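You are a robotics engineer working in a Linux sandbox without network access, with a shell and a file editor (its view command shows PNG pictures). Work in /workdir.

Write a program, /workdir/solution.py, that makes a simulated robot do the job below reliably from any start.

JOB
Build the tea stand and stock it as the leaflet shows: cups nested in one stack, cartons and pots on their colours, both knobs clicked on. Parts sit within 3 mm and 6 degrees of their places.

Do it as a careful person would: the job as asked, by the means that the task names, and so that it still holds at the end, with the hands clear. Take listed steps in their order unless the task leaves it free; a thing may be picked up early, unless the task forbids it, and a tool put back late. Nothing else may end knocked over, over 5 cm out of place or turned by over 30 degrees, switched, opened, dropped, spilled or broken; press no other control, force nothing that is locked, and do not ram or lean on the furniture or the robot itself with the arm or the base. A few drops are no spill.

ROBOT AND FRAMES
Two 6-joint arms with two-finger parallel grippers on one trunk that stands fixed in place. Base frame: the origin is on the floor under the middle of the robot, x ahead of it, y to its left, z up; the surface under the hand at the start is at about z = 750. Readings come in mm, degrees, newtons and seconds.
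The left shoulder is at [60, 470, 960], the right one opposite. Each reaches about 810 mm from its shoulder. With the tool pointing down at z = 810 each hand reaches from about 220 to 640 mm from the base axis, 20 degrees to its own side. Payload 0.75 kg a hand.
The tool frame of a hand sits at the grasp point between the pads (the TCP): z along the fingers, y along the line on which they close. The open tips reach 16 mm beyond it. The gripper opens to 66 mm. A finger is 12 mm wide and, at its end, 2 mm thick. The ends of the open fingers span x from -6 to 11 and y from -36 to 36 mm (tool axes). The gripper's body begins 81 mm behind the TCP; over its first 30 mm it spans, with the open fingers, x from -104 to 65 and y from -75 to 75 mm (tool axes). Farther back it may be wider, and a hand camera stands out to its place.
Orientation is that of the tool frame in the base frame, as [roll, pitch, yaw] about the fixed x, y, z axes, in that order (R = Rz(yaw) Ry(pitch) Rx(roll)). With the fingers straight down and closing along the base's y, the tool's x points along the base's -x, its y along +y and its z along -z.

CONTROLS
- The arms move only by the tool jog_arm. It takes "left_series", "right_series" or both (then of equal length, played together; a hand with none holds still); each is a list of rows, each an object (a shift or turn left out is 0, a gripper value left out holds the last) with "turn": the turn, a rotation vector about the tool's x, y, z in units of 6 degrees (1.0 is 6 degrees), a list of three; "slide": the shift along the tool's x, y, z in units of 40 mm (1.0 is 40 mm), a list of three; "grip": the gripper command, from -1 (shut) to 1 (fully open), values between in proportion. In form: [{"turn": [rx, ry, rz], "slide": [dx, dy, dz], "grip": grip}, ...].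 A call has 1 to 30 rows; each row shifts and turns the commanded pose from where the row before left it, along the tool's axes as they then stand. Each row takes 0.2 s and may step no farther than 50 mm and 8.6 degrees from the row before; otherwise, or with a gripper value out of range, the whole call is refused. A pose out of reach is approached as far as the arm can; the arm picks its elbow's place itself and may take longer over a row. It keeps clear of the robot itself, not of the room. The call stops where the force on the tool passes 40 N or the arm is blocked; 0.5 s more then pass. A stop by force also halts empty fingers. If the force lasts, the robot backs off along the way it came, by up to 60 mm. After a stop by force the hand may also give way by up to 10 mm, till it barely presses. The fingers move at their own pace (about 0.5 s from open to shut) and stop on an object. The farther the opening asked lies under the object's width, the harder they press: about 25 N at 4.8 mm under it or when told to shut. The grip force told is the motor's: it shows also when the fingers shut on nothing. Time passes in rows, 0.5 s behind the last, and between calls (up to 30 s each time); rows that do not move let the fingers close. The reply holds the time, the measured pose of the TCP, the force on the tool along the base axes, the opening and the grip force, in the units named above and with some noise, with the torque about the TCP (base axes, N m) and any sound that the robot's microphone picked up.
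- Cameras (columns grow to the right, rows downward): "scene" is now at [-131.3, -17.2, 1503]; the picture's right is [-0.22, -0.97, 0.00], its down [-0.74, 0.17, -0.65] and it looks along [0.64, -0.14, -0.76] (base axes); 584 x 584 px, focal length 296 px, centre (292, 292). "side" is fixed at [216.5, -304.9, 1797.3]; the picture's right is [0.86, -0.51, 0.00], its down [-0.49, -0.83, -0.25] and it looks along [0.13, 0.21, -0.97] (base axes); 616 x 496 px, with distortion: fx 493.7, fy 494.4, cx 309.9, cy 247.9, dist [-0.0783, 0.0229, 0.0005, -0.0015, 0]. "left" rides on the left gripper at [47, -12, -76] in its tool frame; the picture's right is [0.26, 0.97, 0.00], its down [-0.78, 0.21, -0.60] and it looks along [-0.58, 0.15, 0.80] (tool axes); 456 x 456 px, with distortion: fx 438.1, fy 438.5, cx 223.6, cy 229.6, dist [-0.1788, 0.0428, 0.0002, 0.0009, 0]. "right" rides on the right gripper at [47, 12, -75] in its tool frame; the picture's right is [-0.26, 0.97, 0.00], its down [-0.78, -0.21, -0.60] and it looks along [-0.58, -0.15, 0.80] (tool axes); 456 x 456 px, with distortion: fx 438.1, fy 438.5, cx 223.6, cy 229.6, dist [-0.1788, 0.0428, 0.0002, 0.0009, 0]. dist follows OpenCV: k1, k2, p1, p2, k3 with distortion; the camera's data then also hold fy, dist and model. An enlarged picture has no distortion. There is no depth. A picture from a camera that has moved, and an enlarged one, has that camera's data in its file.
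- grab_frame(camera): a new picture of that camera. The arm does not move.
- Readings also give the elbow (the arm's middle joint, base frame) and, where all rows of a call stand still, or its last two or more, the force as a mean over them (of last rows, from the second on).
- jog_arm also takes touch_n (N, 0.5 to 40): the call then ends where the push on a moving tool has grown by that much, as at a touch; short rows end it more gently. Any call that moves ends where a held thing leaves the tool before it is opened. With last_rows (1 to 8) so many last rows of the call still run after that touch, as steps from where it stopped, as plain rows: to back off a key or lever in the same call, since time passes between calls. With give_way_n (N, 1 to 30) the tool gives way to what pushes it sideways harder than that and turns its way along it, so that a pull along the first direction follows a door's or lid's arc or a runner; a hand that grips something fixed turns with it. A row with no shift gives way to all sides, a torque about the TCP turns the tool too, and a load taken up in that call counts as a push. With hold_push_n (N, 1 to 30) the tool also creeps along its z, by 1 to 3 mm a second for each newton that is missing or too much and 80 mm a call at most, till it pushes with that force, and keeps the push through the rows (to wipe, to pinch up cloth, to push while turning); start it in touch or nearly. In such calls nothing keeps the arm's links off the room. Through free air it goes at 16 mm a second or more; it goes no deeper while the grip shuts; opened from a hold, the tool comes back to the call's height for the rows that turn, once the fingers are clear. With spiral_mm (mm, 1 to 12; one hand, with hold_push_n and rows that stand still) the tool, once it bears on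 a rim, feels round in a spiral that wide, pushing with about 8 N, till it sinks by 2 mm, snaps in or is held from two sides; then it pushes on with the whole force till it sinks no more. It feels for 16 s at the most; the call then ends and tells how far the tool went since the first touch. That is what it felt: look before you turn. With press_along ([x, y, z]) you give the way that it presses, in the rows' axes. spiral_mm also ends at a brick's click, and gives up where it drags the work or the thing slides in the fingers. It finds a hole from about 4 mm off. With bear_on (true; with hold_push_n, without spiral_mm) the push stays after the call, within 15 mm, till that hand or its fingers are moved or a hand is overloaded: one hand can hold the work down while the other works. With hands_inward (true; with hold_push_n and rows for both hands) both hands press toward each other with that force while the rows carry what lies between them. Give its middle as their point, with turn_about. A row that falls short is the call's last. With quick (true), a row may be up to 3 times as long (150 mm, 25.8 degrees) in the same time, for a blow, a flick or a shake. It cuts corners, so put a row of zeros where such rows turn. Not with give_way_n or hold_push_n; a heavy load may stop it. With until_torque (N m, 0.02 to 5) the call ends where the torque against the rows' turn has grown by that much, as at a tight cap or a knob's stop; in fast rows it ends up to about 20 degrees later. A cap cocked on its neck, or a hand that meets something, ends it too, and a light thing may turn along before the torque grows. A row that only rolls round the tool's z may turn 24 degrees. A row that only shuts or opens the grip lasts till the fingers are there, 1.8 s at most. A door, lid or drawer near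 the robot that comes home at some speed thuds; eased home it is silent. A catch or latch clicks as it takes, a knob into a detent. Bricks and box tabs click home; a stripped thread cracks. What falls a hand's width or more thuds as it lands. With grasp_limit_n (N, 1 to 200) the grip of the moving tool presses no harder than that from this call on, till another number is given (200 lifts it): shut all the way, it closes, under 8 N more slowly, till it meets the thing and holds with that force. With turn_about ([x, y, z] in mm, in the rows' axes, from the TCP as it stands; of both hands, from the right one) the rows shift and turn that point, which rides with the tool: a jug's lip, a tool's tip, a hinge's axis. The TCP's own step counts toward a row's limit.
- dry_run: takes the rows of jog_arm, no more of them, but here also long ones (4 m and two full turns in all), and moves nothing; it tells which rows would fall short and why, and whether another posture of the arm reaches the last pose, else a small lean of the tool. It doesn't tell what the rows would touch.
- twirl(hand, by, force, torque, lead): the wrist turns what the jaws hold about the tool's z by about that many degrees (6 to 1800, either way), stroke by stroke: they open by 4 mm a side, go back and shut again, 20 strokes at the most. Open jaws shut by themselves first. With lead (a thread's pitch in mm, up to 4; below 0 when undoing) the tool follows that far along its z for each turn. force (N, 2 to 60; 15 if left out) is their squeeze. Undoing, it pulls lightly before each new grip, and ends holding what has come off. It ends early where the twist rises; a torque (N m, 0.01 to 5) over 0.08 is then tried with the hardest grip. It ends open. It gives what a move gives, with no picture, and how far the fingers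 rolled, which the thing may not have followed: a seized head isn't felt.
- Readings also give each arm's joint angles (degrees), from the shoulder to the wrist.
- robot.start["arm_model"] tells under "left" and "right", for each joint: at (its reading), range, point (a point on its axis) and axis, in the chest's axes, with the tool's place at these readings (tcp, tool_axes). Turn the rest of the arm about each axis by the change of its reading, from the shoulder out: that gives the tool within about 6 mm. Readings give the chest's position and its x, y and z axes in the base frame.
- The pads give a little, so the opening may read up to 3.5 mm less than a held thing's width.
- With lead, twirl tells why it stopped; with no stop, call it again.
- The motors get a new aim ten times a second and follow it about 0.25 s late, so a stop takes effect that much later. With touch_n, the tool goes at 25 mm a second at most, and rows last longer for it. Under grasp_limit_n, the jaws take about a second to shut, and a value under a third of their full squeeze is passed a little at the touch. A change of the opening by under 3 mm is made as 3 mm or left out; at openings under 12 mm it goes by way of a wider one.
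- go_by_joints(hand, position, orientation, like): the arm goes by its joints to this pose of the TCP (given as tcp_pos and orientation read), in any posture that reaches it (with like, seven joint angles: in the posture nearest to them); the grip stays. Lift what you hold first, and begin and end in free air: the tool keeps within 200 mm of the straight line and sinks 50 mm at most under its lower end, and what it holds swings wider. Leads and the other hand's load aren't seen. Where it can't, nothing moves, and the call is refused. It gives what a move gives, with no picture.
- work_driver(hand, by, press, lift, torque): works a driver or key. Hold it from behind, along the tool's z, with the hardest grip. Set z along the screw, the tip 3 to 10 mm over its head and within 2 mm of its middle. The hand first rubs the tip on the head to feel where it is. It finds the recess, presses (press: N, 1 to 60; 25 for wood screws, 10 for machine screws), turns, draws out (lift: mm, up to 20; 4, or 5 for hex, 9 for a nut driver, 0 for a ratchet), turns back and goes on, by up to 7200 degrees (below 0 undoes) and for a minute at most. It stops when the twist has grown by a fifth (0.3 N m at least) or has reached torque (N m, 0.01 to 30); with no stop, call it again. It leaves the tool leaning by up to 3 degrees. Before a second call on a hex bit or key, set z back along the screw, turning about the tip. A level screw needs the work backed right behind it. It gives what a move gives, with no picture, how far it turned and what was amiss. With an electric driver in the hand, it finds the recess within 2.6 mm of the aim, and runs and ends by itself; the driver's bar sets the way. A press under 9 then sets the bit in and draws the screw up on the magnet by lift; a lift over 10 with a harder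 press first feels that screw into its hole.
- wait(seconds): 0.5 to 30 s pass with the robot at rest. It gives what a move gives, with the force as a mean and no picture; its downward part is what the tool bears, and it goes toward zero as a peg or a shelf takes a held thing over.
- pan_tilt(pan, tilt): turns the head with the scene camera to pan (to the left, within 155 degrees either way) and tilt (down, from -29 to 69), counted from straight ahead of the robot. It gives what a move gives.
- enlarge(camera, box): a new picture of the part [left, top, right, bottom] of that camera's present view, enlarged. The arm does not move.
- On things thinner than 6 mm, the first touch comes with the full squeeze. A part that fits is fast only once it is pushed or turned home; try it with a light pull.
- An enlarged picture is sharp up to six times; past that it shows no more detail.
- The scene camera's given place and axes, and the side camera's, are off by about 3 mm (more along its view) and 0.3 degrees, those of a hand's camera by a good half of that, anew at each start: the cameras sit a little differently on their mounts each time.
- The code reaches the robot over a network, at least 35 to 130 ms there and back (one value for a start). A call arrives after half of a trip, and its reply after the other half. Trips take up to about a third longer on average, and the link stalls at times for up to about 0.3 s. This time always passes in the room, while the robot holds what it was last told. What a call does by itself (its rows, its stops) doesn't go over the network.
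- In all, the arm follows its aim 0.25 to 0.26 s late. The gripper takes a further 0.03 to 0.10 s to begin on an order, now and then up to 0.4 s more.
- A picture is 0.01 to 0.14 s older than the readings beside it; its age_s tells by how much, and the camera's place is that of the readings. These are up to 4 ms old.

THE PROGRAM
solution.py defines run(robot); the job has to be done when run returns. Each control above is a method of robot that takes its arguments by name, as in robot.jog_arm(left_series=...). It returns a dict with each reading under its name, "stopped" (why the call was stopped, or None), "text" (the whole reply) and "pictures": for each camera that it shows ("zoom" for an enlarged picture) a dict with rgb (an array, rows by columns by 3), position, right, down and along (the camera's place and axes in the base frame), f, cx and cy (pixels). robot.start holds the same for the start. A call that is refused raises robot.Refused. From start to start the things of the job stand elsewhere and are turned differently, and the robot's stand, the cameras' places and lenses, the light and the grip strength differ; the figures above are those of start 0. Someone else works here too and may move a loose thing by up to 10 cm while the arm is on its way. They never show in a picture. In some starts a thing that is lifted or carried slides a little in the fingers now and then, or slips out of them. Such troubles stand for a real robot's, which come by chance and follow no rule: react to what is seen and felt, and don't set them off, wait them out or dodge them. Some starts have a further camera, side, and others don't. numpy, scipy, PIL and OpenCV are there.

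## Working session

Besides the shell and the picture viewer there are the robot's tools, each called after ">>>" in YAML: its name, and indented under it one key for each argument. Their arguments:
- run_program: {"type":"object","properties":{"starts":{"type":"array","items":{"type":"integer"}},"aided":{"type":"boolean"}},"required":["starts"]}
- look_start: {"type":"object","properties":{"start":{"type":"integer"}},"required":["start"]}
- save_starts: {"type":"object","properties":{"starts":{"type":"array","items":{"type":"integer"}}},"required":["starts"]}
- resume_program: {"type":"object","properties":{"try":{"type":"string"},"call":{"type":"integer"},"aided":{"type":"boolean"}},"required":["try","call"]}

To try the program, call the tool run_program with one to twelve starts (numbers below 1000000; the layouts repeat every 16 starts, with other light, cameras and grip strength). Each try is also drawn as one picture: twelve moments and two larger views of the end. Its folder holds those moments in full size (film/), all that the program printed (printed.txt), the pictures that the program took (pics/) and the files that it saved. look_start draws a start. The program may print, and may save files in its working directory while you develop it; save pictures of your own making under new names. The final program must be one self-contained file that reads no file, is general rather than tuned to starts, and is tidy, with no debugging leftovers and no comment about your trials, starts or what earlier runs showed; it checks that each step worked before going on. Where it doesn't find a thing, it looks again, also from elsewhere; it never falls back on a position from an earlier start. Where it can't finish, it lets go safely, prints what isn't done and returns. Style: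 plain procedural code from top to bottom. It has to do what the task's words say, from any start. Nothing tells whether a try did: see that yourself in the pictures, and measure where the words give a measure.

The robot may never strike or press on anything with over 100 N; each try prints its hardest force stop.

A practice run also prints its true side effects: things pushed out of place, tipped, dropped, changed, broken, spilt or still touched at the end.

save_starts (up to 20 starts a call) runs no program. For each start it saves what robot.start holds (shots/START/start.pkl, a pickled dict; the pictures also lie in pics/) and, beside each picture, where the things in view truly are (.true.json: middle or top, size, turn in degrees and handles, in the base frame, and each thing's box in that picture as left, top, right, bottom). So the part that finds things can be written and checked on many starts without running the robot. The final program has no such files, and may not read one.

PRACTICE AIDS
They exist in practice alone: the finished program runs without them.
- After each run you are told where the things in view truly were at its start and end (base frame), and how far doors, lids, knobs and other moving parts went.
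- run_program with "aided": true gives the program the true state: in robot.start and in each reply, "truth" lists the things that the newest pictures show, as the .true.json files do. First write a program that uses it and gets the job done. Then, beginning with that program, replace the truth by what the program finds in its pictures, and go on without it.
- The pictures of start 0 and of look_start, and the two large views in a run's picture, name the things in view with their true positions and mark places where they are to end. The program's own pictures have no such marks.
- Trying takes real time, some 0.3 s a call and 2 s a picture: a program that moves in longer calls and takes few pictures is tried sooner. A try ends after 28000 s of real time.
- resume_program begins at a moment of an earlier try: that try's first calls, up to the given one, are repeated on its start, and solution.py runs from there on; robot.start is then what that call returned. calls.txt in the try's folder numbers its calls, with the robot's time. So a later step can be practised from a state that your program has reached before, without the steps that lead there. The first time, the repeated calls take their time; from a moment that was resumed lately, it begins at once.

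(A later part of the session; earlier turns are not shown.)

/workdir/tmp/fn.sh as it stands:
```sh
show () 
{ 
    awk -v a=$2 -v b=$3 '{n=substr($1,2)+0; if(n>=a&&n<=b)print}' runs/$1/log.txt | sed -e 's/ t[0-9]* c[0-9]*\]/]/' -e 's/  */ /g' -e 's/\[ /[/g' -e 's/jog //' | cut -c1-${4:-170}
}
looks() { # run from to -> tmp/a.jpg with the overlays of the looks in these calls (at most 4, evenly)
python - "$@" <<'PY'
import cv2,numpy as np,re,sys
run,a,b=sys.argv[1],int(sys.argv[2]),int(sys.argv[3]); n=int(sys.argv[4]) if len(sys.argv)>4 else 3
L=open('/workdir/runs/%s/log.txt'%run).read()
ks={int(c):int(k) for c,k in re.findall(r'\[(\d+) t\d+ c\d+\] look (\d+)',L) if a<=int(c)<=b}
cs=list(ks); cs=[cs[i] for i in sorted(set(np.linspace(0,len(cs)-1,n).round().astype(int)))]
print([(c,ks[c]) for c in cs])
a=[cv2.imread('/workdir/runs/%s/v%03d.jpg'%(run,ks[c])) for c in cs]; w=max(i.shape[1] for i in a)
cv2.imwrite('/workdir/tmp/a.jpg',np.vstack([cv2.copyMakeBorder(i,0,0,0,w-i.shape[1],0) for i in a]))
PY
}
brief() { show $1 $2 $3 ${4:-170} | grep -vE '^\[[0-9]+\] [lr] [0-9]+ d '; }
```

View /workdir/tmp/a.jpg

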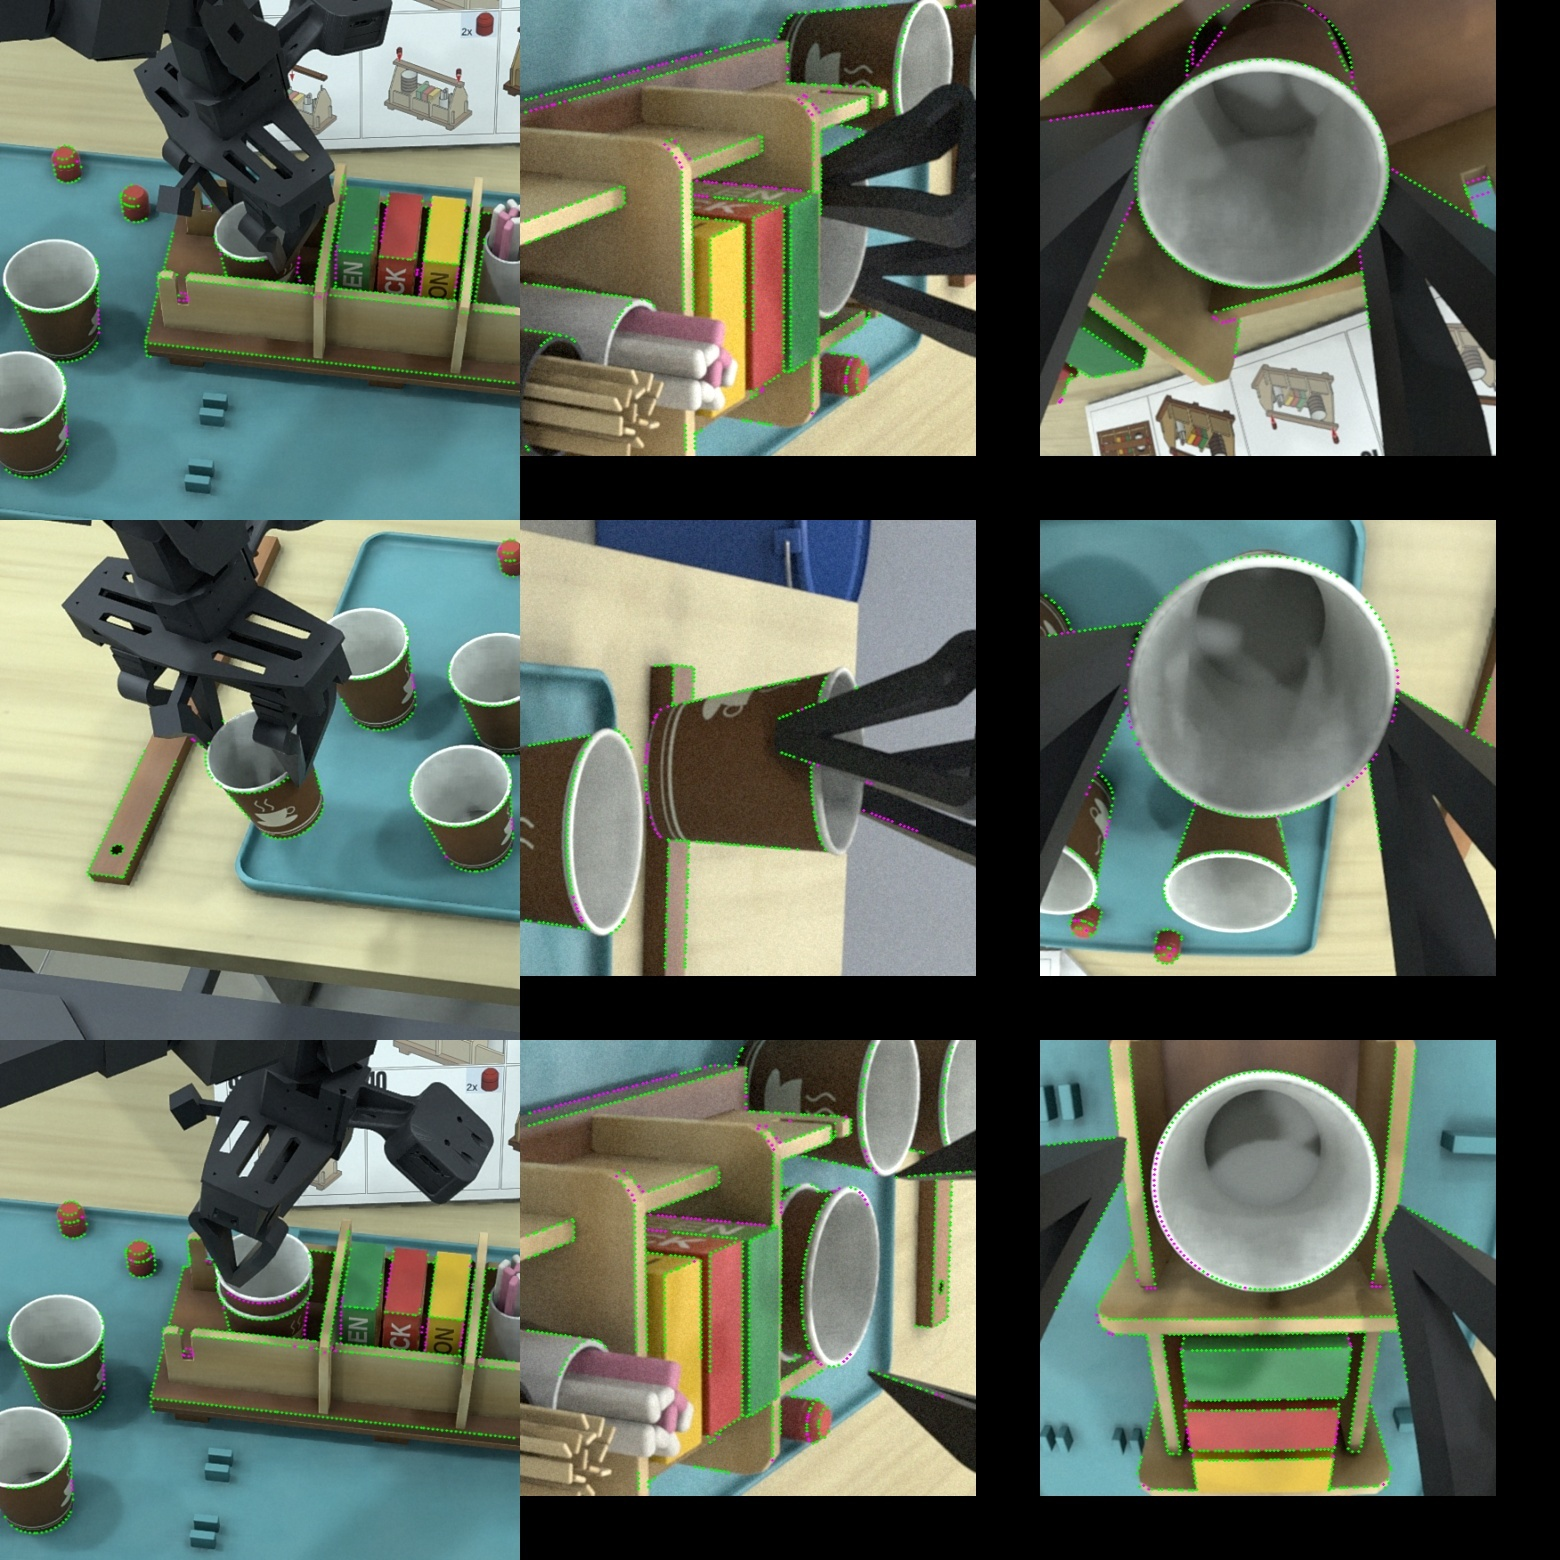

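```bash
cd /workdir; . tmp/fn.sh; brief 036_start26 664 800 200 | head -40; echo ...;  brief 036_start26 970 1075 200 | tail -22; brief 036_start26 1309 1400 200; looks 036_start26 715 790 3
```

```text
[664] look 77 s0.94 l0.90 r0.92 corr 0.2 
[664] CARRY True
[664] SITS white pot True [0.35 -0.93 0.08 0.25 0.07 -0. ]
[664] FILL 7 white True
[665] CHECKPOINT 08
[665] PLAN black black pot right cost 0.3 at [0. 0. 56.] w34 along [-0. 0.26 -0.97]
[672] look 78 s0.94 l1.00 r0.99 corr 0.2 
[682] look 79 s0.93 l1.00 r0.95 corr 0.2 
[694] look 80 s0.87 l0.92 r0.85 corr 0.2 slip [1.1 -0.1 0.2 0. -0.3 0. ] 0.84[30, 32, 56] at 
[694] PICK black pot True 32.2
[700] look 81 s0.89 l0.89 r0.87 corr 0.6 slip [0.3 -0.2 -0. -0.1 -0.2 0. ] 0.64[12, 19, 64] at [1.82 1.54 134.37 -0.33 -0.55 0.03] 
[710] lower 103.1 True [0.23 0.1 98.82 0.41 -0.12 0.07]
[717] lower 17.0 True [-0.26 -0.34 16.61 0.5 0.33 -0.04]
[720] look 82 s0.90 l0.92 r0.78 corr 0.4 slip [0.1 0. 0. 0. 0. 0. ] 0.78[24, 5, 80] at [0.05 -0.66 16.81 0.52 0.32 -0.1 ] 
[723] lower 10.5 True [-0.32 0.1 10.63 0.71 0.1 -0.13]
[726] lower 5.5 True [-0.33 -0.17 6.05 0.63 0.31 0.04]
[728] lower -1.0 False [1.1 -1.08 5.61 0.42 -0.08 0.1 ]
[728] ENTER (0, 0) [1.1 -1.08 5.61 0.42 -0.08 0.1 ]
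[732] look 83 s0.91 l0.91 r0.73 corr 0.3 slip [-0.8 -0.3 0.2 -0.2 0.5 -0. ] 0.79[19, 3, 85] at [-0.39 -0.61 6. 0.36 0.57 0.11] 
[737] look 84 s0.91 l0.92 r0.73 corr 0.2 slip [0.1 -0. -0. -0. -0.1 0. ] 0.70[23, 7, 69] at [-3.22 1.7 15.95 1.05 1.37 0.87] base [0.5 -0.8 -0. -0. 0. -0.3] 
[743] lower 10.5 True [0.09 -0.17 9.35 0.8 0.38 0.04]
[749] lower 5.5 False [0.21 -0.53 6.06 0.8 0.38 -0.05]
[756] RUB False [0.06 -0.57 6.16 0.99 0.26 -0.19]
[756] ENTER (0, 0) [0.06 -0.57 6.16 0.99 0.26 -0.19]
[760] look 85 s0.91 l0.92 r0.72 corr 0.2 slip [-0.1 -0.2 0.1 -0.1 0.2 -0. ] 0.74[21, 3, 79] at [-0.23 -0.96 6.31 0.82 0.51 -0.11] 
[765] look 86 s0.91 l0.91 r0.72 corr 0.2 slip [0.3 0. -0.1 0. -0.2 0. ] 0.66[23, 8, 63] at [-3.07 1.52 16.78 1.31 1.08 0.1 ] 
[773] lower 10.5 True [-0.41 0.23 8.8 0.98 0.3 -0.05]
[778] lower 5.5 False [1.51 -0.24 6.28 1.25 -0.23 -0.05]
[785] RUB False [0.25 0.65 6.53 1.66 0.14 -0.14]
[785] ENTER (0, 0.7) [0.25 0.65 6.53 1.66 0.14 -0.14]
[789] look 87 s0.91 l0.92 r0.69 corr 0.2 slip [-1.2 0.1 -0.2 0.1 1. 0. ] 0.73[21, 4, 73] at [-0.78 0.37 6.31 1.88 1.08 -0.16] 
[794] look 88 s0.90 l0.90 r0.85 corr 0.2 slip [0.7 0.1 -0.1 0.1 -0.5 0. ] 0.67[20, 25, 56] at [4.24 1.33 126.12 2.47 1.3 1.68] base [0.2 -2.5 -0. -0. -0. -1. ] 
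[800] lower 103.1 True [-0.63 0.52 103.68 -0.53 -0.12 -0.28]
...
[1002] look 107 s0.92 l1.00 r0.96 corr 0.1 
[1002] CARRY False
[1002] PLAN black black pot right cost 0.3 at [0. 0. 56.] w34 along [0.25 -0. -0.97]
[1009] look 108 s0.92 l1.00 r0.95 corr 0.5 
[1019] look 109 s0.94 l0.99 r0.93 corr 0.3 
[1030] look 110 s0.90 l0.91 r0.89 corr 0.1 slip [1.1 0. 0.2 -0. -0.5 -0. ] 0.89[21, 33, 83] at 
[1030] PICK black pot True 32.2
[1036] look 111 s0.90 l0.92 r0.91 corr 0.5 slip [0.1 -0.2 -0.2 -0.1 -0.1 0. ] 0.86[31, 23, 74] at [-0.74 1.23 133.43 -0.6 -0.59 0.13] 
[1043] lower 103.3 True [0.94 0.31 101.87 0.75 0.42 -0.1 ]
[1050] lower 17.0 True [0.15 0.56 16.93 0.74 0.68 -0.04]
[1053] look 112 s0.90 l0.93 r0.81 corr 0.2 slip [0. 0. -0. 0. 0. -0.] 0.85[24, 8, 84] at [0.11 0.7 16.77 0.86 0.66 -0.11] 
[1058] lower 10.5 True [0.26 -0.63 8.47 0.36 0.39 0.08]
[1061] lower 5.5 True [-0.11 -0.47 5.91 0.47 0.58 0.01]
[1065] lower -1.0 False [0.84 -0.27 1. 0.45 0.28 -0.18]
[1065] ENTER (0, 0) [0.84 -0.27 1. 0.45 0.28 -0.18]
[1069] look 113 s0.89 l0.94 r0.75 corr 0.3 slip [-0. 0.1 -0.1 -0. -0.1 -0. ] 0.83[17, 1, 77] at [0.94 -0.27 1.02 0.42 0.19 -0.17] 
[1069] SEAT True
[1069] release [0.94 -0.27 1.02 0.42 0.19 -0.17]
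[1075] look 114 s0.90 l0.94 r0.89 corr 0.2 
[1075] CARRY True
[1075] SITS black pot True [0.32 -0.17 -0.06 0.14 -0.01 -0. ]
[1075] FILL 8 black True
[1309] look 142 s0.92 l0.88 r0.97 corr 0.2 
[1309] CARRY True
[1309] SITS cup 1 True [-0.05 0.15 -1.15 0.08 0.3 -0. ]
[1309] FILL 12 cup True
[1310] CHECKPOINT 13
[1310] PLAN cup cup 4 left cost 2.2 at [0. 0. 55.] w58 along [0.52 0.3 -0.8 ]
[1315] look 143 r0.97 corr 0.2 
[1322] look 144 s0.88 r0.86 l0.99 corr 0.3 
[1332] look 145 s0.83 r0.85 l0.81 corr 0.5 
[1342] look 146 s0.93 r0.92 l0.90 corr 0.1 SLIDE [3.6 -0.2 -0.6 -0.2 -3.7 -0.1] 0.91[11, 85, 93] at 
[1342] PICK cup 4 True 49.0
[1348] look 147 s0.92 r0.93 l0.93 corr 0.2 slip [0.3 -0.1 -0.1 -0.2 -0.2 -0. ] 0.91[17, 47, 81] at [-1.14 -4.74 69.67 -0.31 0.58 0.22] 
[1356] lower 50.5 True [0.85 0.03 48.73 -0.36 -0.21 -0. ]
[1361] lower 4.2 True [-0.17 -0.56 1.83 -0.68 -0.1 0.46]
[1361] ENTER (0, 0) [-0.17 -0.56 1.83 -0.68 -0.1 0.46]
[1364] look 148 s0.91 r0.86 l0.72 corr 1.8 slip [1.5 -0.1 0.5 -0.2 -1.4 0.1] 0.84[0, 22, 51] at [0.55 -0.15 0.54 -0.78 -1.44 0.46] 
[1364] SEAT True
[1364] release [0.71 -0.14 0.54 -0.78 -1.44 0.46]
[1376] look 149 s0.79 r0.74 l0.00 corr 0.0 POOR [('cup 1', (0.06), 66), ('cup 2', (0.11), 64), ('cup 3', (0.08), 51), ('cup 5', (0.21), 68)]
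[1376] CARRY True
[1376] SITS cup 4 False [2.06 0.57 -0.59 0.22 0.75 -0.01]
[1376] PLAN cup cup 4 left cost 3.9 at [0. 0. 55.] w58 along [0.39 -0.45 -0.8 ]
[1382] look 150 s0.78 r0.68 l0.61 corr 1.0 POOR [('cup 1', (0.18), 57), ('cup 2', (0.23), 66), ('cup 3', (0.28), 50), ('cup 4', (0.15), 130), ('cup 5', (0.15), 66)]
[1384] PICK cup 4 False 53.9
[1384] CARRY False
[1387] look 151 l0.50 corr 0.3 POOR [('base', (0.47), 43), ('near wall', (0.19), 67), ('first divider', (0.34), 32), ('green carton', (0.31), 35), ('red carton', (0.41), 37), ('yellow carton', (0.39),
[1390] look 152 l0.72 corr 0.3 POOR [('base', (0.41), 66), ('cup 1', (0.12), 16), ('cup 2', (0.06), 17)]
[1392] look 153 l0.70 corr 0.1 POOR [('base', (0.49), 41)]
[1396] look 154 l0.38 corr 0.1 POOR [('base', (0.27), 89), ('near wall', (0.11), 37), ('rail', (0.4), 53)]
[1398] look 155 r0.96 corr 0.4 
[1400] SOUND ['heard: thud, thud'] []
[(720, 82), (737, 84), (789, 87)]
```

View /workdir/tmp/a.jpg

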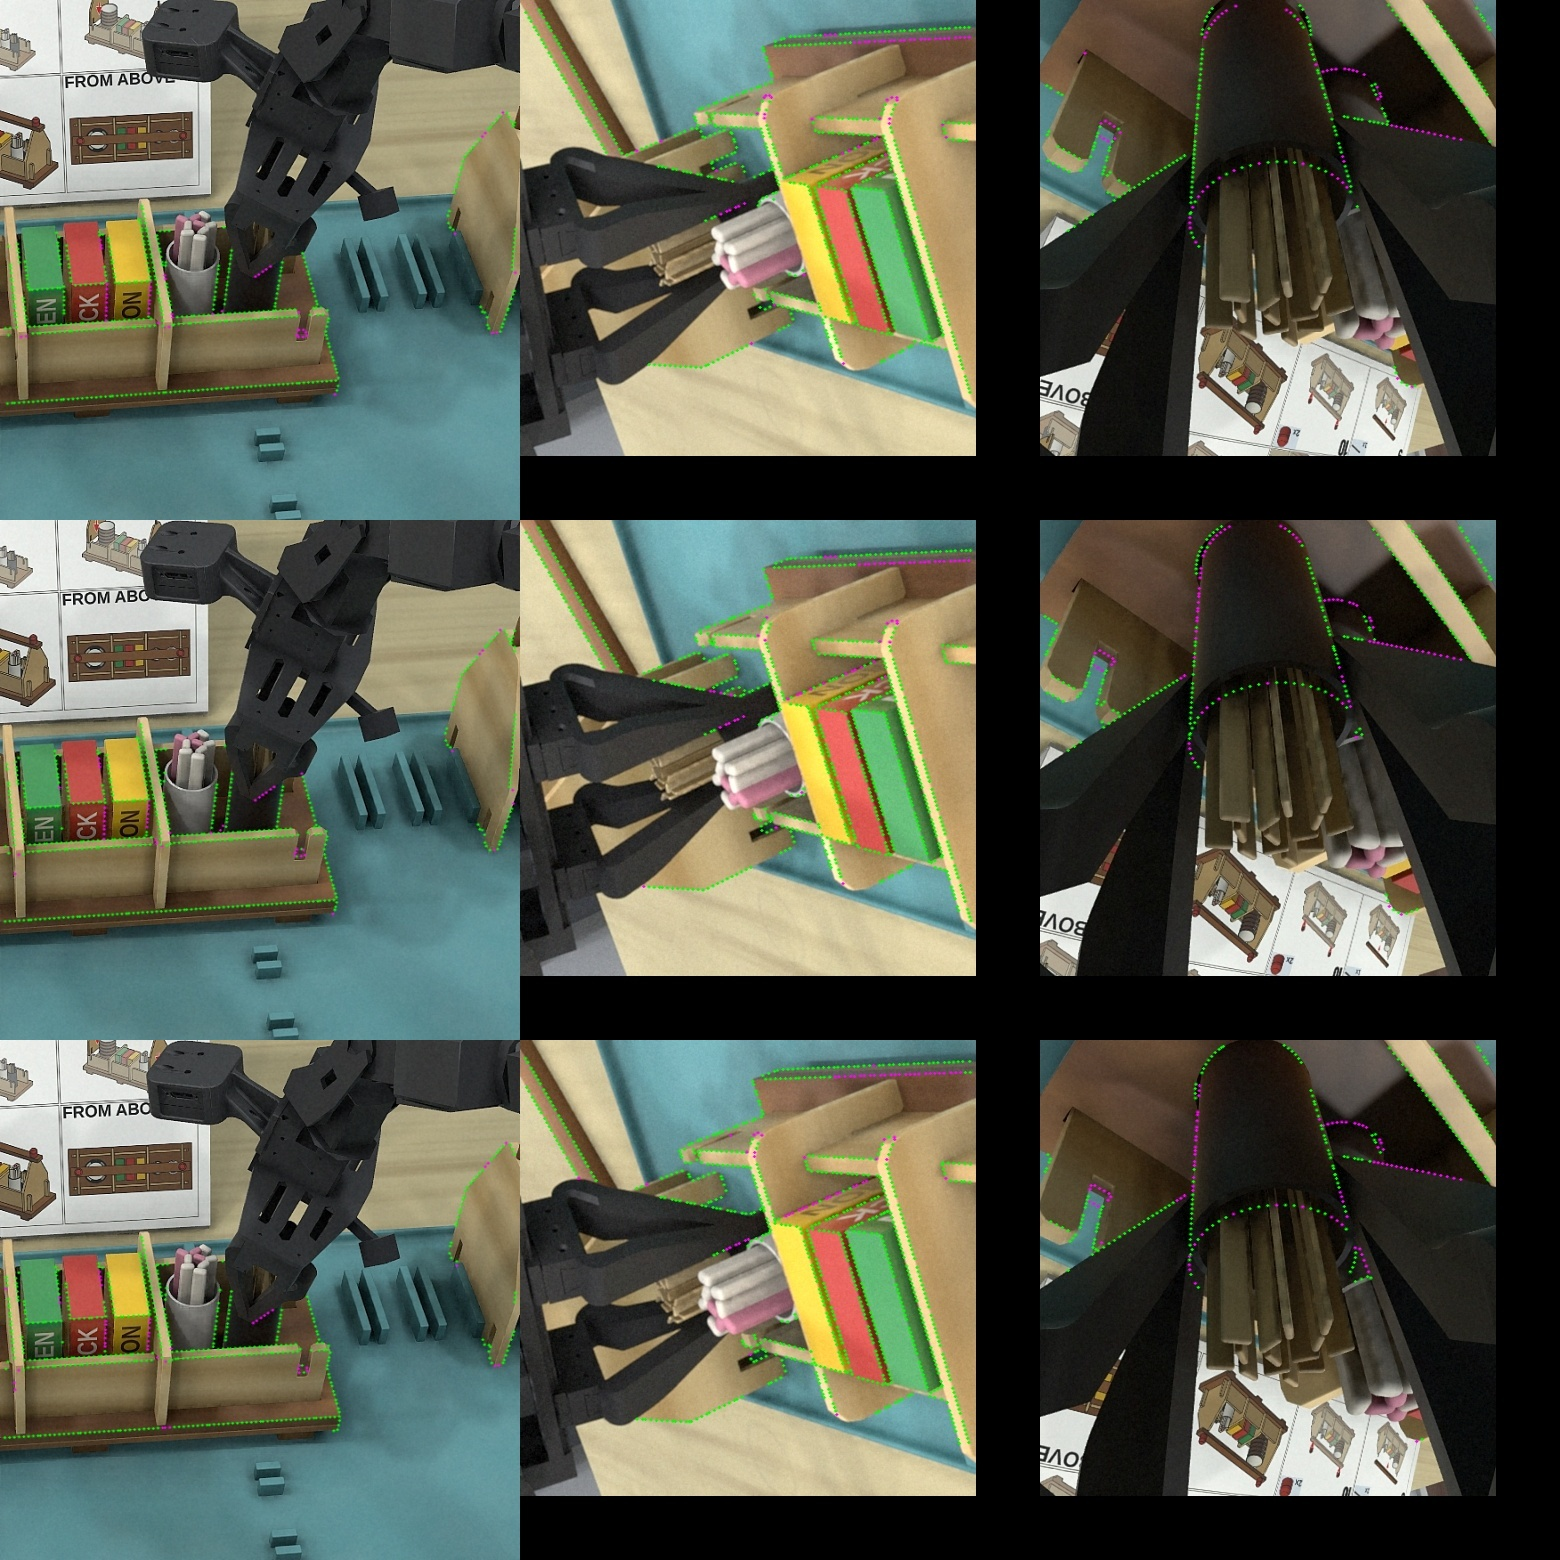

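```bash
cd /workdir; . tmp/fn.sh; show 036_start26 1348 1384 180; looks 036_start26 1364 1382 3
```

```text
[1348] look 147 s0.92 r0.93 l0.93 corr 0.2 slip [0.3 -0.1 -0.1 -0.2 -0.2 -0. ] 0.91[17, 47, 81] at [-1.14 -4.74 69.67 -0.31 0.58 0.22] 
[1349] l 1 d [3.9 2.5 0. ] mv [4.5 2.1 -3. ] off [-3.4 -2.9 -10. ] w 49.6 F [13 -13 2] [0.61 0.36 66.66 0.06 0.07 -0.32]
[1350] l 1 d [-1.1 1. -13.2] mv [-1.5 1.7 -15.6] off [-3.8 -2.3 -12.4] w 49.6 F [14 -14 2] [-2.32 0.21 51.07 0. 0.68 -0.17]
[1351] l 1 d [1.1 -1.3 0. ] mv [0.6 -0.6 5.4] off [-4.3 -1.5 -7. ] w 49.6 F [-10 9 -4] [-1.12 0.25 56.45 -0.01 0.38 -0.27]
[1352] l 1 d [-0.8 0.7 -11.1] mv [0.1 -1.2 -5.2] off [-3.4 -3.4 -1.2] w 49.6 F [2 -3 3] [0.28 -0.84 51.24 -0.35 -0.01 -0.1 ]
[1353] l 1 d [-0.2 1.1 -4.8] mv [0.1 1.5 -3.4] off [-3.1 -3. 0.2] w 49.6 F [1 0 1] [-1.15 0.4 47.85 -0.18 0.28 -0.19]
[1354] l 1 d [0.3 -0.9 0. ] mv [0. 0.3 -0.2] off [-3.4 -1.9 0. ] w 49.6 F [-3 4 0] [-1.49 0.7 47.65 -0.09 0.38 -0.13]
[1355] l 1 d [0.3 -0.9 0. ] mv [-0.4 -0.5 -0. ] off [-4. -1.4 -0. ] w 49.6 F [-1 0 1] [-1.37 -0.21 47.65 -0.34 0.39 -0.1 ]
[1356] l 1 d [0.7 -0.4 0. ] mv [1.2 -1. 1.1] off [-3.5 -2. 1.1] w 49.6 F [0 -1 2] [0.85 0.03 48.73 -0.36 -0.21 -0. ]
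[1356] lower 50.5 True [0.85 0.03 48.73 -0.36 -0.21 -0. ]
[1357] l 1 d [-0.2 0.2 -21.4] mv [0.4 0. -16.2] off [-2.9 -2.2 6.3] w 49.6 F [2 -1 3] [1.62 0.24 32.52 -0.45 -0.71 0.23]
[1358] l 1 d [-0.2 0.2 -12.7] mv [-0.2 0. -12.8] off [-2.9 -2.4 6.2] w 49.6 F [1 -2 3] [1.45 0.02 19.72 -0.53 -0.71 0.47]
[1359] l 1 d [-0.1 0.1 -7. ] mv [0.7 -0.9 -7.9] off [-2.1 -3.4 5.3] w 49.6 F [1 -1 3] [2.45 -0.12 11.82 -0.61 -0.6 0.42]
[1360] l 1 d [-0.5 0.7 -3.4] mv [-0.3 0.9 -5. ] off [-1.9 -3.2 3.7] w 49.6 F [2 -3 3] [1.56 0.24 6.82 -0.61 -0.6 0.51]
[1361] l 1 d [-0.1 0. -2.5] mv [-1.3 0.4 -5. ] off [-3.1 -2.8 1.2] w 49.6 F [-10 8 1] [-0.17 -0.56 1.83 -0.68 -0.1 0.46]
[1361] lower 4.2 True [-0.17 -0.56 1.83 -0.68 -0.1 0.46]
[1361] ENTER (0, 0) [-0.17 -0.56 1.83 -0.68 -0.1 0.46]
[1364] look 148 s0.91 r0.86 l0.72 corr 1.8 slip [1.5 -0.1 0.5 -0.2 -1.4 0.1] 0.84[0, 22, 51] at [0.55 -0.15 0.54 -0.78 -1.44 0.46] 
[1364] SEAT True
[1364] release [0.71 -0.14 0.54 -0.78 -1.44 0.46]
[1366] l 1 d [1.4 -1.9 15. ] mv [-0.4 0.7 1.7] off [-5. 0.6 -14.2] w 52.4 F [-3 2 -4] 
[1367] l 1 d [0.1 -0.6 4.7] mv [0.3 -0.8 4.6] off [-4.8 0.3 -14.3] w 52.4 F [-6 4 -3] 
[1369] l 1 d [0.1 -0.5 6.3] mv [-0.4 0.3 2.9] off [-5.2 1.2 -17.5] w 52.7 F [-2 3 -5] 
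[1371] l 1 d [0.1 -0.5 6.3] mv [1. -0.9 7. ] off [-4.2 0.7 -16.4] w 53.0 F [-4 4 -4] 
[1372] l 1 d [-0.7 0.1 32.2] mv [0.6 -1.2 26.8] off [-2.9 -0.4 -22. ] w 53.0 F [0 0 -5] 
[1373] l 1 d [0. -0.4 5.2] mv [1. -1.1 9.6] off [-1.9 -1. -17.6] w 53.0 F [-4 4 -5] 
[1376] look 149 s0.79 r0.74 l0.00 corr 0.0 POOR [('cup 1', (0.06), 66), ('cup 2', (0.11), 64), ('cup 3', (0.08), 51), ('cup 5', (0.21), 68)]
[1376] CARRY True
[1376] SITS cup 4 False [2.06 0.57 -0.59 0.22 0.75 -0.01]
[1376] PLAN cup cup 4 left cost 3.9 at [0. 0. 55.] w58 along [0.39 -0.45 -0.8 ]
[1378] l 1 d [-1.6 -0.9 -12.2] mv [-0.8 0.2 -0.6] off [-0.8 0.2 -3.6] w 53.3 F [-10 9 -1] 
[1379] l 3 d [-1.3 0.8 -13.8] mv [1.8 -2. -5.1] off [2.2 -2.4 5.3] w 53.6 F [11 -12 6] 
[1382] look 150 s0.78 r0.68 l0.61 corr 1.0 POOR [('cup 1', (0.18), 57), ('cup 2', (0.23), 66), ('cup 3', (0.28), 50), ('cup 4', (0.15), 130), ('cup 5', (0.15), 66)]
[1383] l 1 d [0.9 -0.6 66.2] mv [-1.7 3.2 39.1] off [-0.4 1.4 -21.9] w 53.6 F [0 -1 -4] 
[1384] l 1 d [-0.4 0.4 11. ] mv [0.2 -0.1 13.8] off [0.2 0.9 -19.1] w 53.9 F [-1 2 -6] 
[1384] PICK cup 4 False 53.9
[1384] CARRY False
[(1364, 148), (1376, 149), (1382, 150)]
```

View /workdir/tmp/a.jpg

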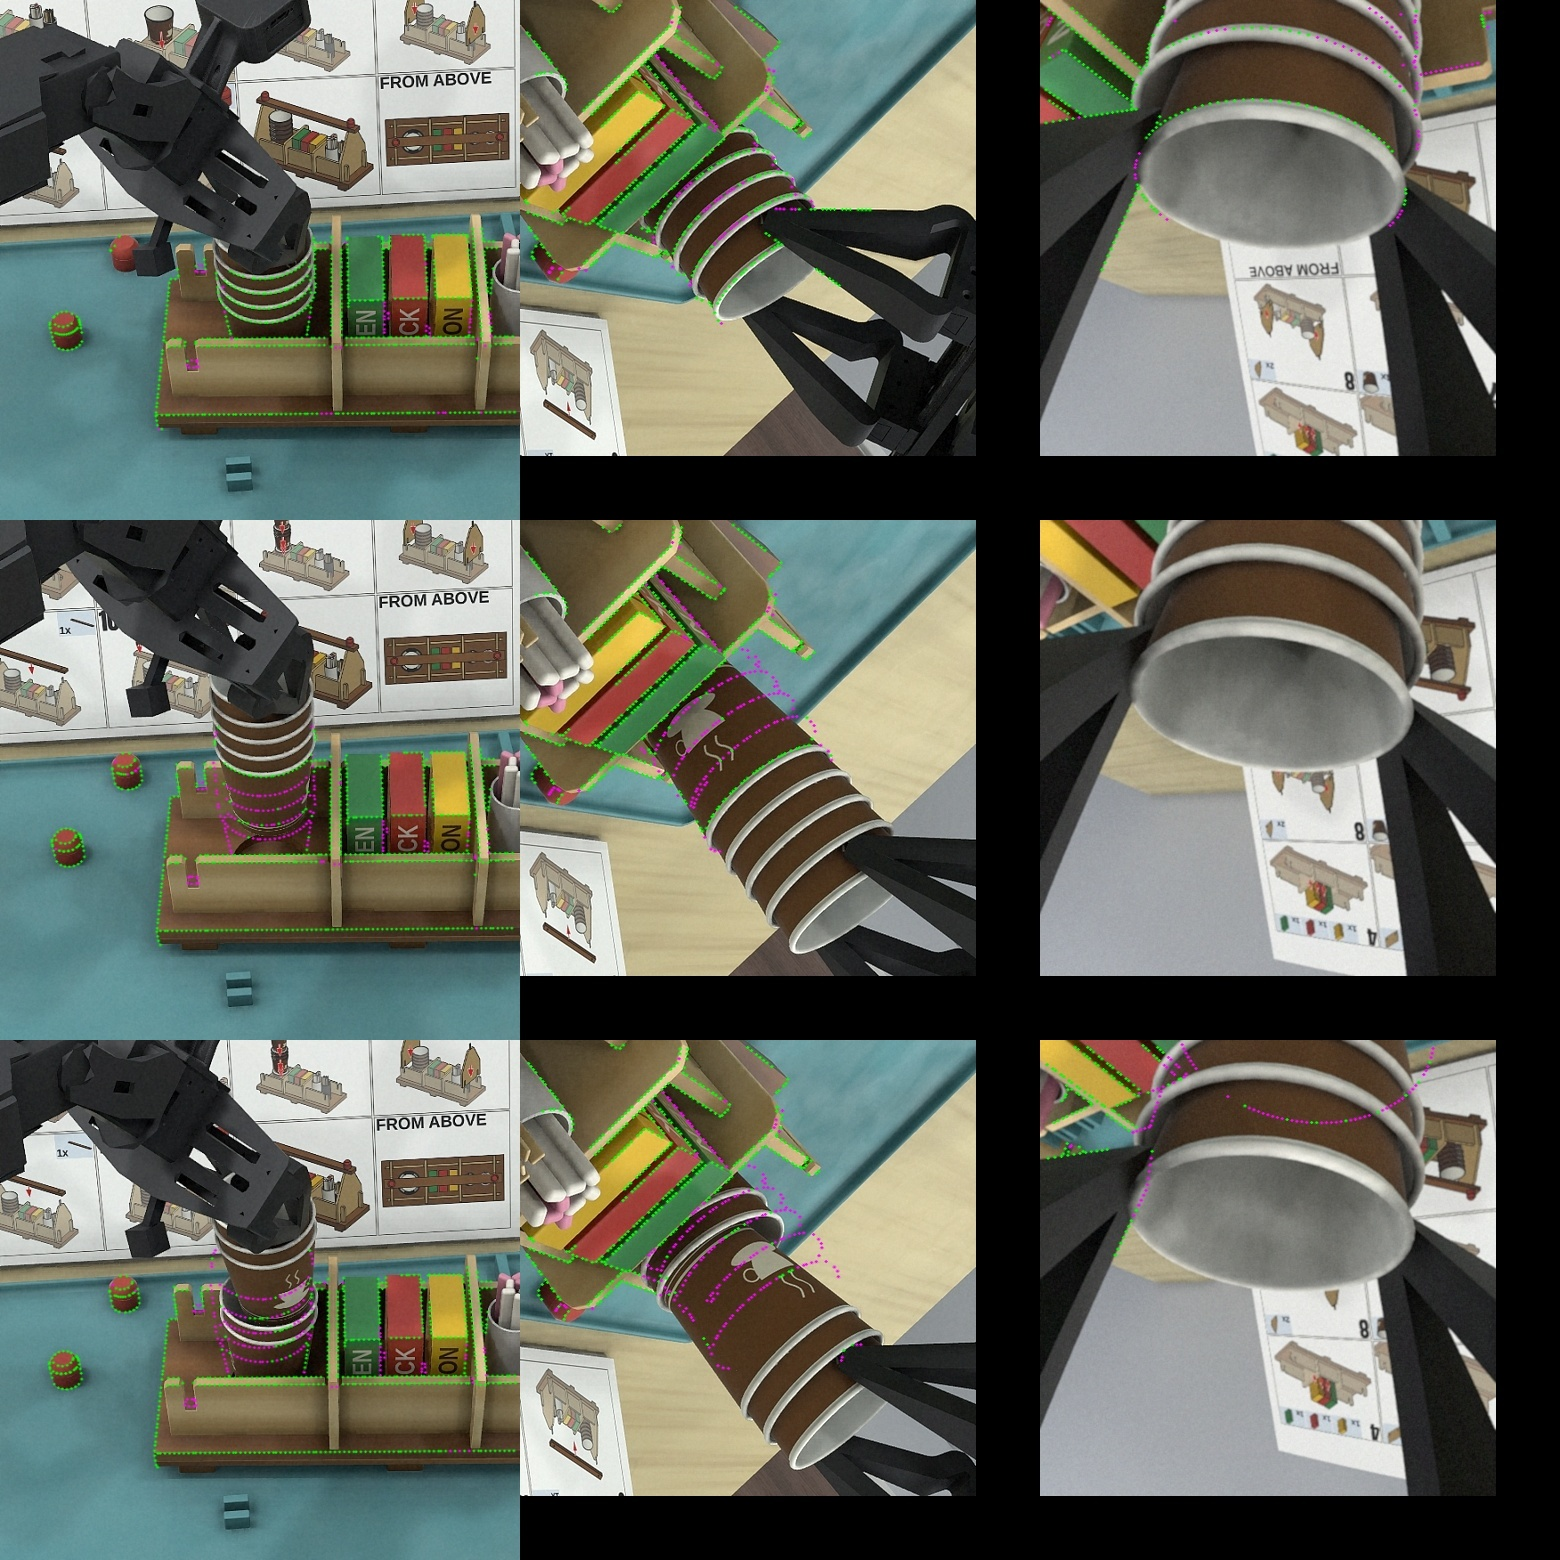

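```bash
cd /workdir; . tmp/fn.sh; show 036_start23 1428 1510 170 | cut -c1-170; looks 036_start23 1455 1520 3
```

```text
[1428] look 165 s0.89 l0.88 r0.86 corr 0.2 
[1428] CARRY True
[1428] SITS rail True [-1.04 -0.84 0.23 -0.13 0.07 -0.14]
[1428] FILL 16 rail True
[1429] CHECKPOINT 17
[1429] relay knob 1 left cost 5.5 at [0. 0. 11.] w20 along [0.14 0.04 -0.99] RELAY [-45. -120. -0.]
[1429] PLAN knob knob 1 left cost 5.5 at [0. 0. 11.] w20 along [0.14 0.04 -0.99] RELAY [-45. -120. -0.]
[1431] r 1 d [2.1 -0.1 -10.1] mv [0.7 1. 0.3] off [0.7 1. -2.7] w 66.0 F [-14 -10 -2] 
[1433] r 33 d [-127.3 -382.2 82.9] mv [-126.9 -386.7 75.4] off [4.5 1.2 -6. ] w 66.0 F [9 -2 1] 
[1434] look 166 r0.90 corr 0.2 
[1436] l 30 d [232.6 -150.4 -210.6] mv [225.3 -149. -220.5] off [-1.6 -0. -0.2] w 38.0 F [-11 5 1] 
[1439] look 167 s0.90 r0.92 l0.85 corr 1.3 
[1440] l 1 d [0.2 0.2 0.2] mv [1.7 1.3 -1. ] off [-0. 1. -1.3] w 38.0 F [-15 8 1] 
[1441] l 1 d [-2.4 0.3 -14.4] mv [0.7 -1. -9.7] off [3. -0.5 3.4] w 38.0 F [1 -1 3] 
[1442] l 1 d [-1.4 0.3 -5.7] mv [-1.5 -0.1 -5.6] off [2.9 -0.9 3.5] w 38.0 F [2 -1 3] 
[1443] l 1 d [-0.3 0.1 -3.2] mv [0.2 -0.3 -2.7] off [3.4 -1.3 4. ] w 38.0 F [2 0 4] 
[1444] l 1 d [-0.7 0.4 -3. ] mv [-2.1 1.4 -5.3] off [2.1 -0.3 1.6] w 38.0 F [-4 3 2] 
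[1445] l 1 d [1.2 -1. -0. ] mv [-1.1 -0.8 -2.6] off [-0.2 -0.1 -1. ] w 38.0 F [-7 4 1] 
[1446] l 1 d [1.9 -0.1 0.1] mv [0.8 0.1 -0.4] off [-1.3 0.1 -1.5] w 38.0 F [-13 9 3] 
[1447] l 1 d [0.9 -0.3 0. ] mv [2.9 -1.2 0.2] off [0.6 -1. -1.3] w 38.0 F [2 -2 0] 
[1448] l 1 d [-1.6 1. -0. ] mv [-1.2 0.3 -1.4] off [0.9 -1.7 -2.7] w 38.0 F [4 -2 1] 
[1451] look 168 s0.92 r0.93 l0.85 corr 0.8 
[1452] l 1 d [-1.3 0.9 -12.4] mv [0.2 0. -5.5] off [2.4 -2.6 4.2] w 38.0 F [2 -1 4] 
[1453] l 1 d [0.3 0. -4.7] mv [-0.6 0.1 -6.6] off [1.5 -2.5 2.4] w 38.0 F [1 2 3] 
[1454] l 1 d [1. -0.1 -3. ] mv [-0.7 0.7 -4.7] off [-0.2 -1.7 0.7] w 38.0 F [-7 5 3] 
[1455] l 1 d [1.5 -0.8 0. ] mv [1.2 0.5 -1.5] off [-0.5 -0.5 -0.8] w 38.0 F [-8 6 3] 
[1456] l 1 d [0.3 -1. -0. ] mv [2.2 -1. 0.3] off [1.3 -0.6 -0.5] w 38.0 F [-2 1 2] 
[1457] l 1 d [-1.5 0.1 -0. ] mv [-2.1 -1.2 -0.7] off [0.7 -1.8 -1.2] w 38.0 F [-4 2 2] 
[1458] l 1 d [0.9 0.9 0.1] mv [0.7 1.8 0.5] off [0.5 -1. -0.7] w 38.0 F [-7 5 2] 
[1460] l 1 d [1.4 -0.5 45.7] mv [-4.5 2.5 27.5] off [-5.5 1.9 -19.3] w 17.7 F [2 -1 -5] 
[1461] l 1 d [-0.3 0.1 12.8] mv [0.3 -0.4 12.4] off [-4.8 1.5 -19.8] w 17.7 F [1 1 -6] 
[1464] look 169 s0.90 r0.90 l0.73 corr 0.4 slip [1.3 0.1 0.9 0.1 -0.4 -0. ] 0.57[0, 0, 57] at 
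[1464] PICK knob 1 True 17.7
[1465] l 5 d [-10. 5.7 133.3] mv [-6.8 1.3 134.8] off [-1.1 -2.3 -18.6] w 17.7 F [0 -1 -5] [-280.42 -73.24 175.46 -2.36 -2.37 -14.76]
[1466] l 12 d [-208.9 -207.4 -0.9] mv [-206. -202.9 23.7] off [0.8 0.2 5.1] w 17.7 F [0 -1 3] [-1.39 0.68 199.35 0.64 -0.33 -0.66]
[1467] l 6 d [-1. -0.2 -165.3] mv [1.9 -1.2 -164.4] off [3.2 -0.9 6. ] w 17.7 F [1 -1 3] [-2.41 2.58 34.97 0.66 0.02 -0.39]
[1470] look 170 s0.90 r0.57 l0.71 corr 0.4 slip [-0.1 -0.1 0.6 0.1 -0.3 0. ] 0.63[7, 17, 62] at [-2.31 2.38 35.17 0.7 -0.34 -0.39] POOR [('black pot', (0.46), 24)]
[1471] l 1 d [-3.1 0.7 0. ] mv [-2.4 2.2 -2.8] off [4. 0.6 3.2] w 17.7 F [-2 6 3] [-1.4 -0.94 32.43 -0.12 -0.12 0.15]
[1472] l 1 d [-0.2 -0.2 -15.1] mv [0.1 -1.4 -12.7] off [4.2 -0.7 5.6] w 17.7 F [2 -2 4] [-0.81 0.41 19.72 0.17 0.02 0.27]
[1473] l 1 d [-0. 0.1 -9.3] mv [0. 0. -9.3] off [4.2 -0.8 5.6] w 17.7 F [2 -2 3] [-0.86 0.38 10.43 0.07 0.05 0.33]
[1474] l 1 d [-0.1 0. -5.1] mv [-0.2 -0.1 -5.1] off [4.1 -1. 5.6] w 17.7 F [2 -1 3] [-0.69 0.39 5.33 0.17 0.07 0.35]
[1475] l 1 d [-0. 0. -2.8] mv [0. -0.2 -2.9] off [4.1 -1.2 5.6] w 17.7 F [1 -1 3] [-0.61 0.56 2.44 0.17 0.08 0.46]
[1476] l 1 d [-0. 0. -2.5] mv [-0.2 0.2 -1.7] off [3.9 -1. 6.4] w 17.7 F [-1 4 6] [-0.52 0.23 0.76 -0.02 0.08 0.4 ]
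[1477] l 1 d [-0. 0. -1.8] mv [0.1 -0.2 -0. ] off [4. -1.2 8.1] w 17.7 F [0 1 7] [-0.52 0.48 0.75 0.07 0.08 0.38]
[1478] l 1 d [-0. 0. -1.7] mv [0.1 -0.1 -0. ] off [4.2 -1.3 9.9] w 17.7 F [-2 5 9] [-0.61 0.63 0.74 0.17 0.19 0.37]
[1478] lower -1.0 False [-0.61 0.63 0.74 0.17 0.19 0.37]
[1478] ENTER (0, 0) [-0.61 0.63 0.74 0.17 0.19 0.37]
[1479] l 1 d [0.1 -0.1 6.4] mv [-0.1 -0. 0. ] off [4. -1.3 3.5] w 17.7 F [-1 4 2] [-0.51 0.56 0.74 0.07 0.18 0.38]
[1482] look 171 s0.86 r0.60 l0.76 corr 0.1 slip [-0.3 -0. 0.2 0.2 0.3 -0. ] 0.68[5, 27, 58] at [-0.75 0.43 0.88 0.25 0.56 0.39] POOR [('black pot', (0.46), 24)]
[1482] SEAT True
[1482] release [-0.75 0.43 0.88 0.25 0.56 0.39]
[1484] l 1 d [1.7 -2.2 41.2] mv [-1.5 2.4 22.1] off [-0.1 5.5 -15.4] w 29.9 F [0 0 -5] 
[1485] l 1 d [0.1 0.2 9.9] mv [0.2 0.5 9.4] off [-0.1 5.8 -15.9] w 29.9 F [0 -1 -6] 
[1488] look 172 s0.88 r0.69 l0.79 corr 0.3 POOR [('black pot', (0.44), 25)]
[1488] CARRY True
[1488] PLAN knob knob 1 right cost 1.5 at [0. 0. 11.] w20 along [0. -0. -1.]
[1490] l 4 d [0.7 5.3 108.6] mv [-0.3 1.6 108.7] off [-0.7 1.6 -14.4] w 65.8 F [0 0 -7] 
[1492] l 32 d [-10.1 346.4 163.5] mv [-1.8 342. 183.8] off [3.1 0.4 -4.6] w 65.8 F [10 1 1] 
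[1493] l 3 d [-2.1 0.9 -60. ] mv [-2.7 -0.9 -52.7] off [0.9 -0.4 2.6] w 65.8 F [2 -1 3] 
[1494] look 173 l0.87 corr 0.1 
[1496] r 2 d [1.5 0.4 28.9] mv [0.3 1.4 22.6] off [0.5 1.3 -10.2] w 38.0 F [-1 0 -4] 
[1498] r 31 d [4.1 436.7 -196.1] mv [8.7 441.1 -182.9] off [1.8 -0. -2.8] w 38.0 F [-11 -15 -1] 
[1499] r 2 d [0.2 0. -60. ] mv [2.3 4.1 -54.8] off [4. 4.2 2.3] w 38.0 F [1 1 3] 
[1502] look 174 s0.91 l0.67 r0.89 corr 0.8 
[1503] r 1 d [-4.2 -4.2 0.1] mv [-4.1 -6.2 -10.6] off [4.1 2.2 -8.2] w 38.0 F [7 10 -2] 
[1504] r 1 d [0. 2. -0.1] mv [-1. 0.6 -4.6] off [3.1 0.8 -12.8] w 38.0 F [10 15 -3] 
[1505] r 1 d [-1.8 -2.8 -15.5] mv [-1.9 -2.5 -10.1] off [3. 1.1 -7.4] w 38.0 F [7 9 0] 
[1506] r 1 d [0.5 0.2 -11.1] mv [-0.3 -0.7 -6. ] off [2.2 0.2 -2.3] w 38.0 F [-10 -13 2] 
[1507] r 1 d [2.6 3.8 -0. ] mv [2.1 3.5 -0.5] off [1.7 -0.1 -2.9] w 38.0 F [-9 -13 2] 
[1508] r 1 d [0.5 0.3 -0. ] mv [0.7 1.1 0.8] off [1.9 0.7 -2. ] w 38.0 F [-10 -14 1] 
[(1464, 169), (1494, 173), (1520, 176)]
```

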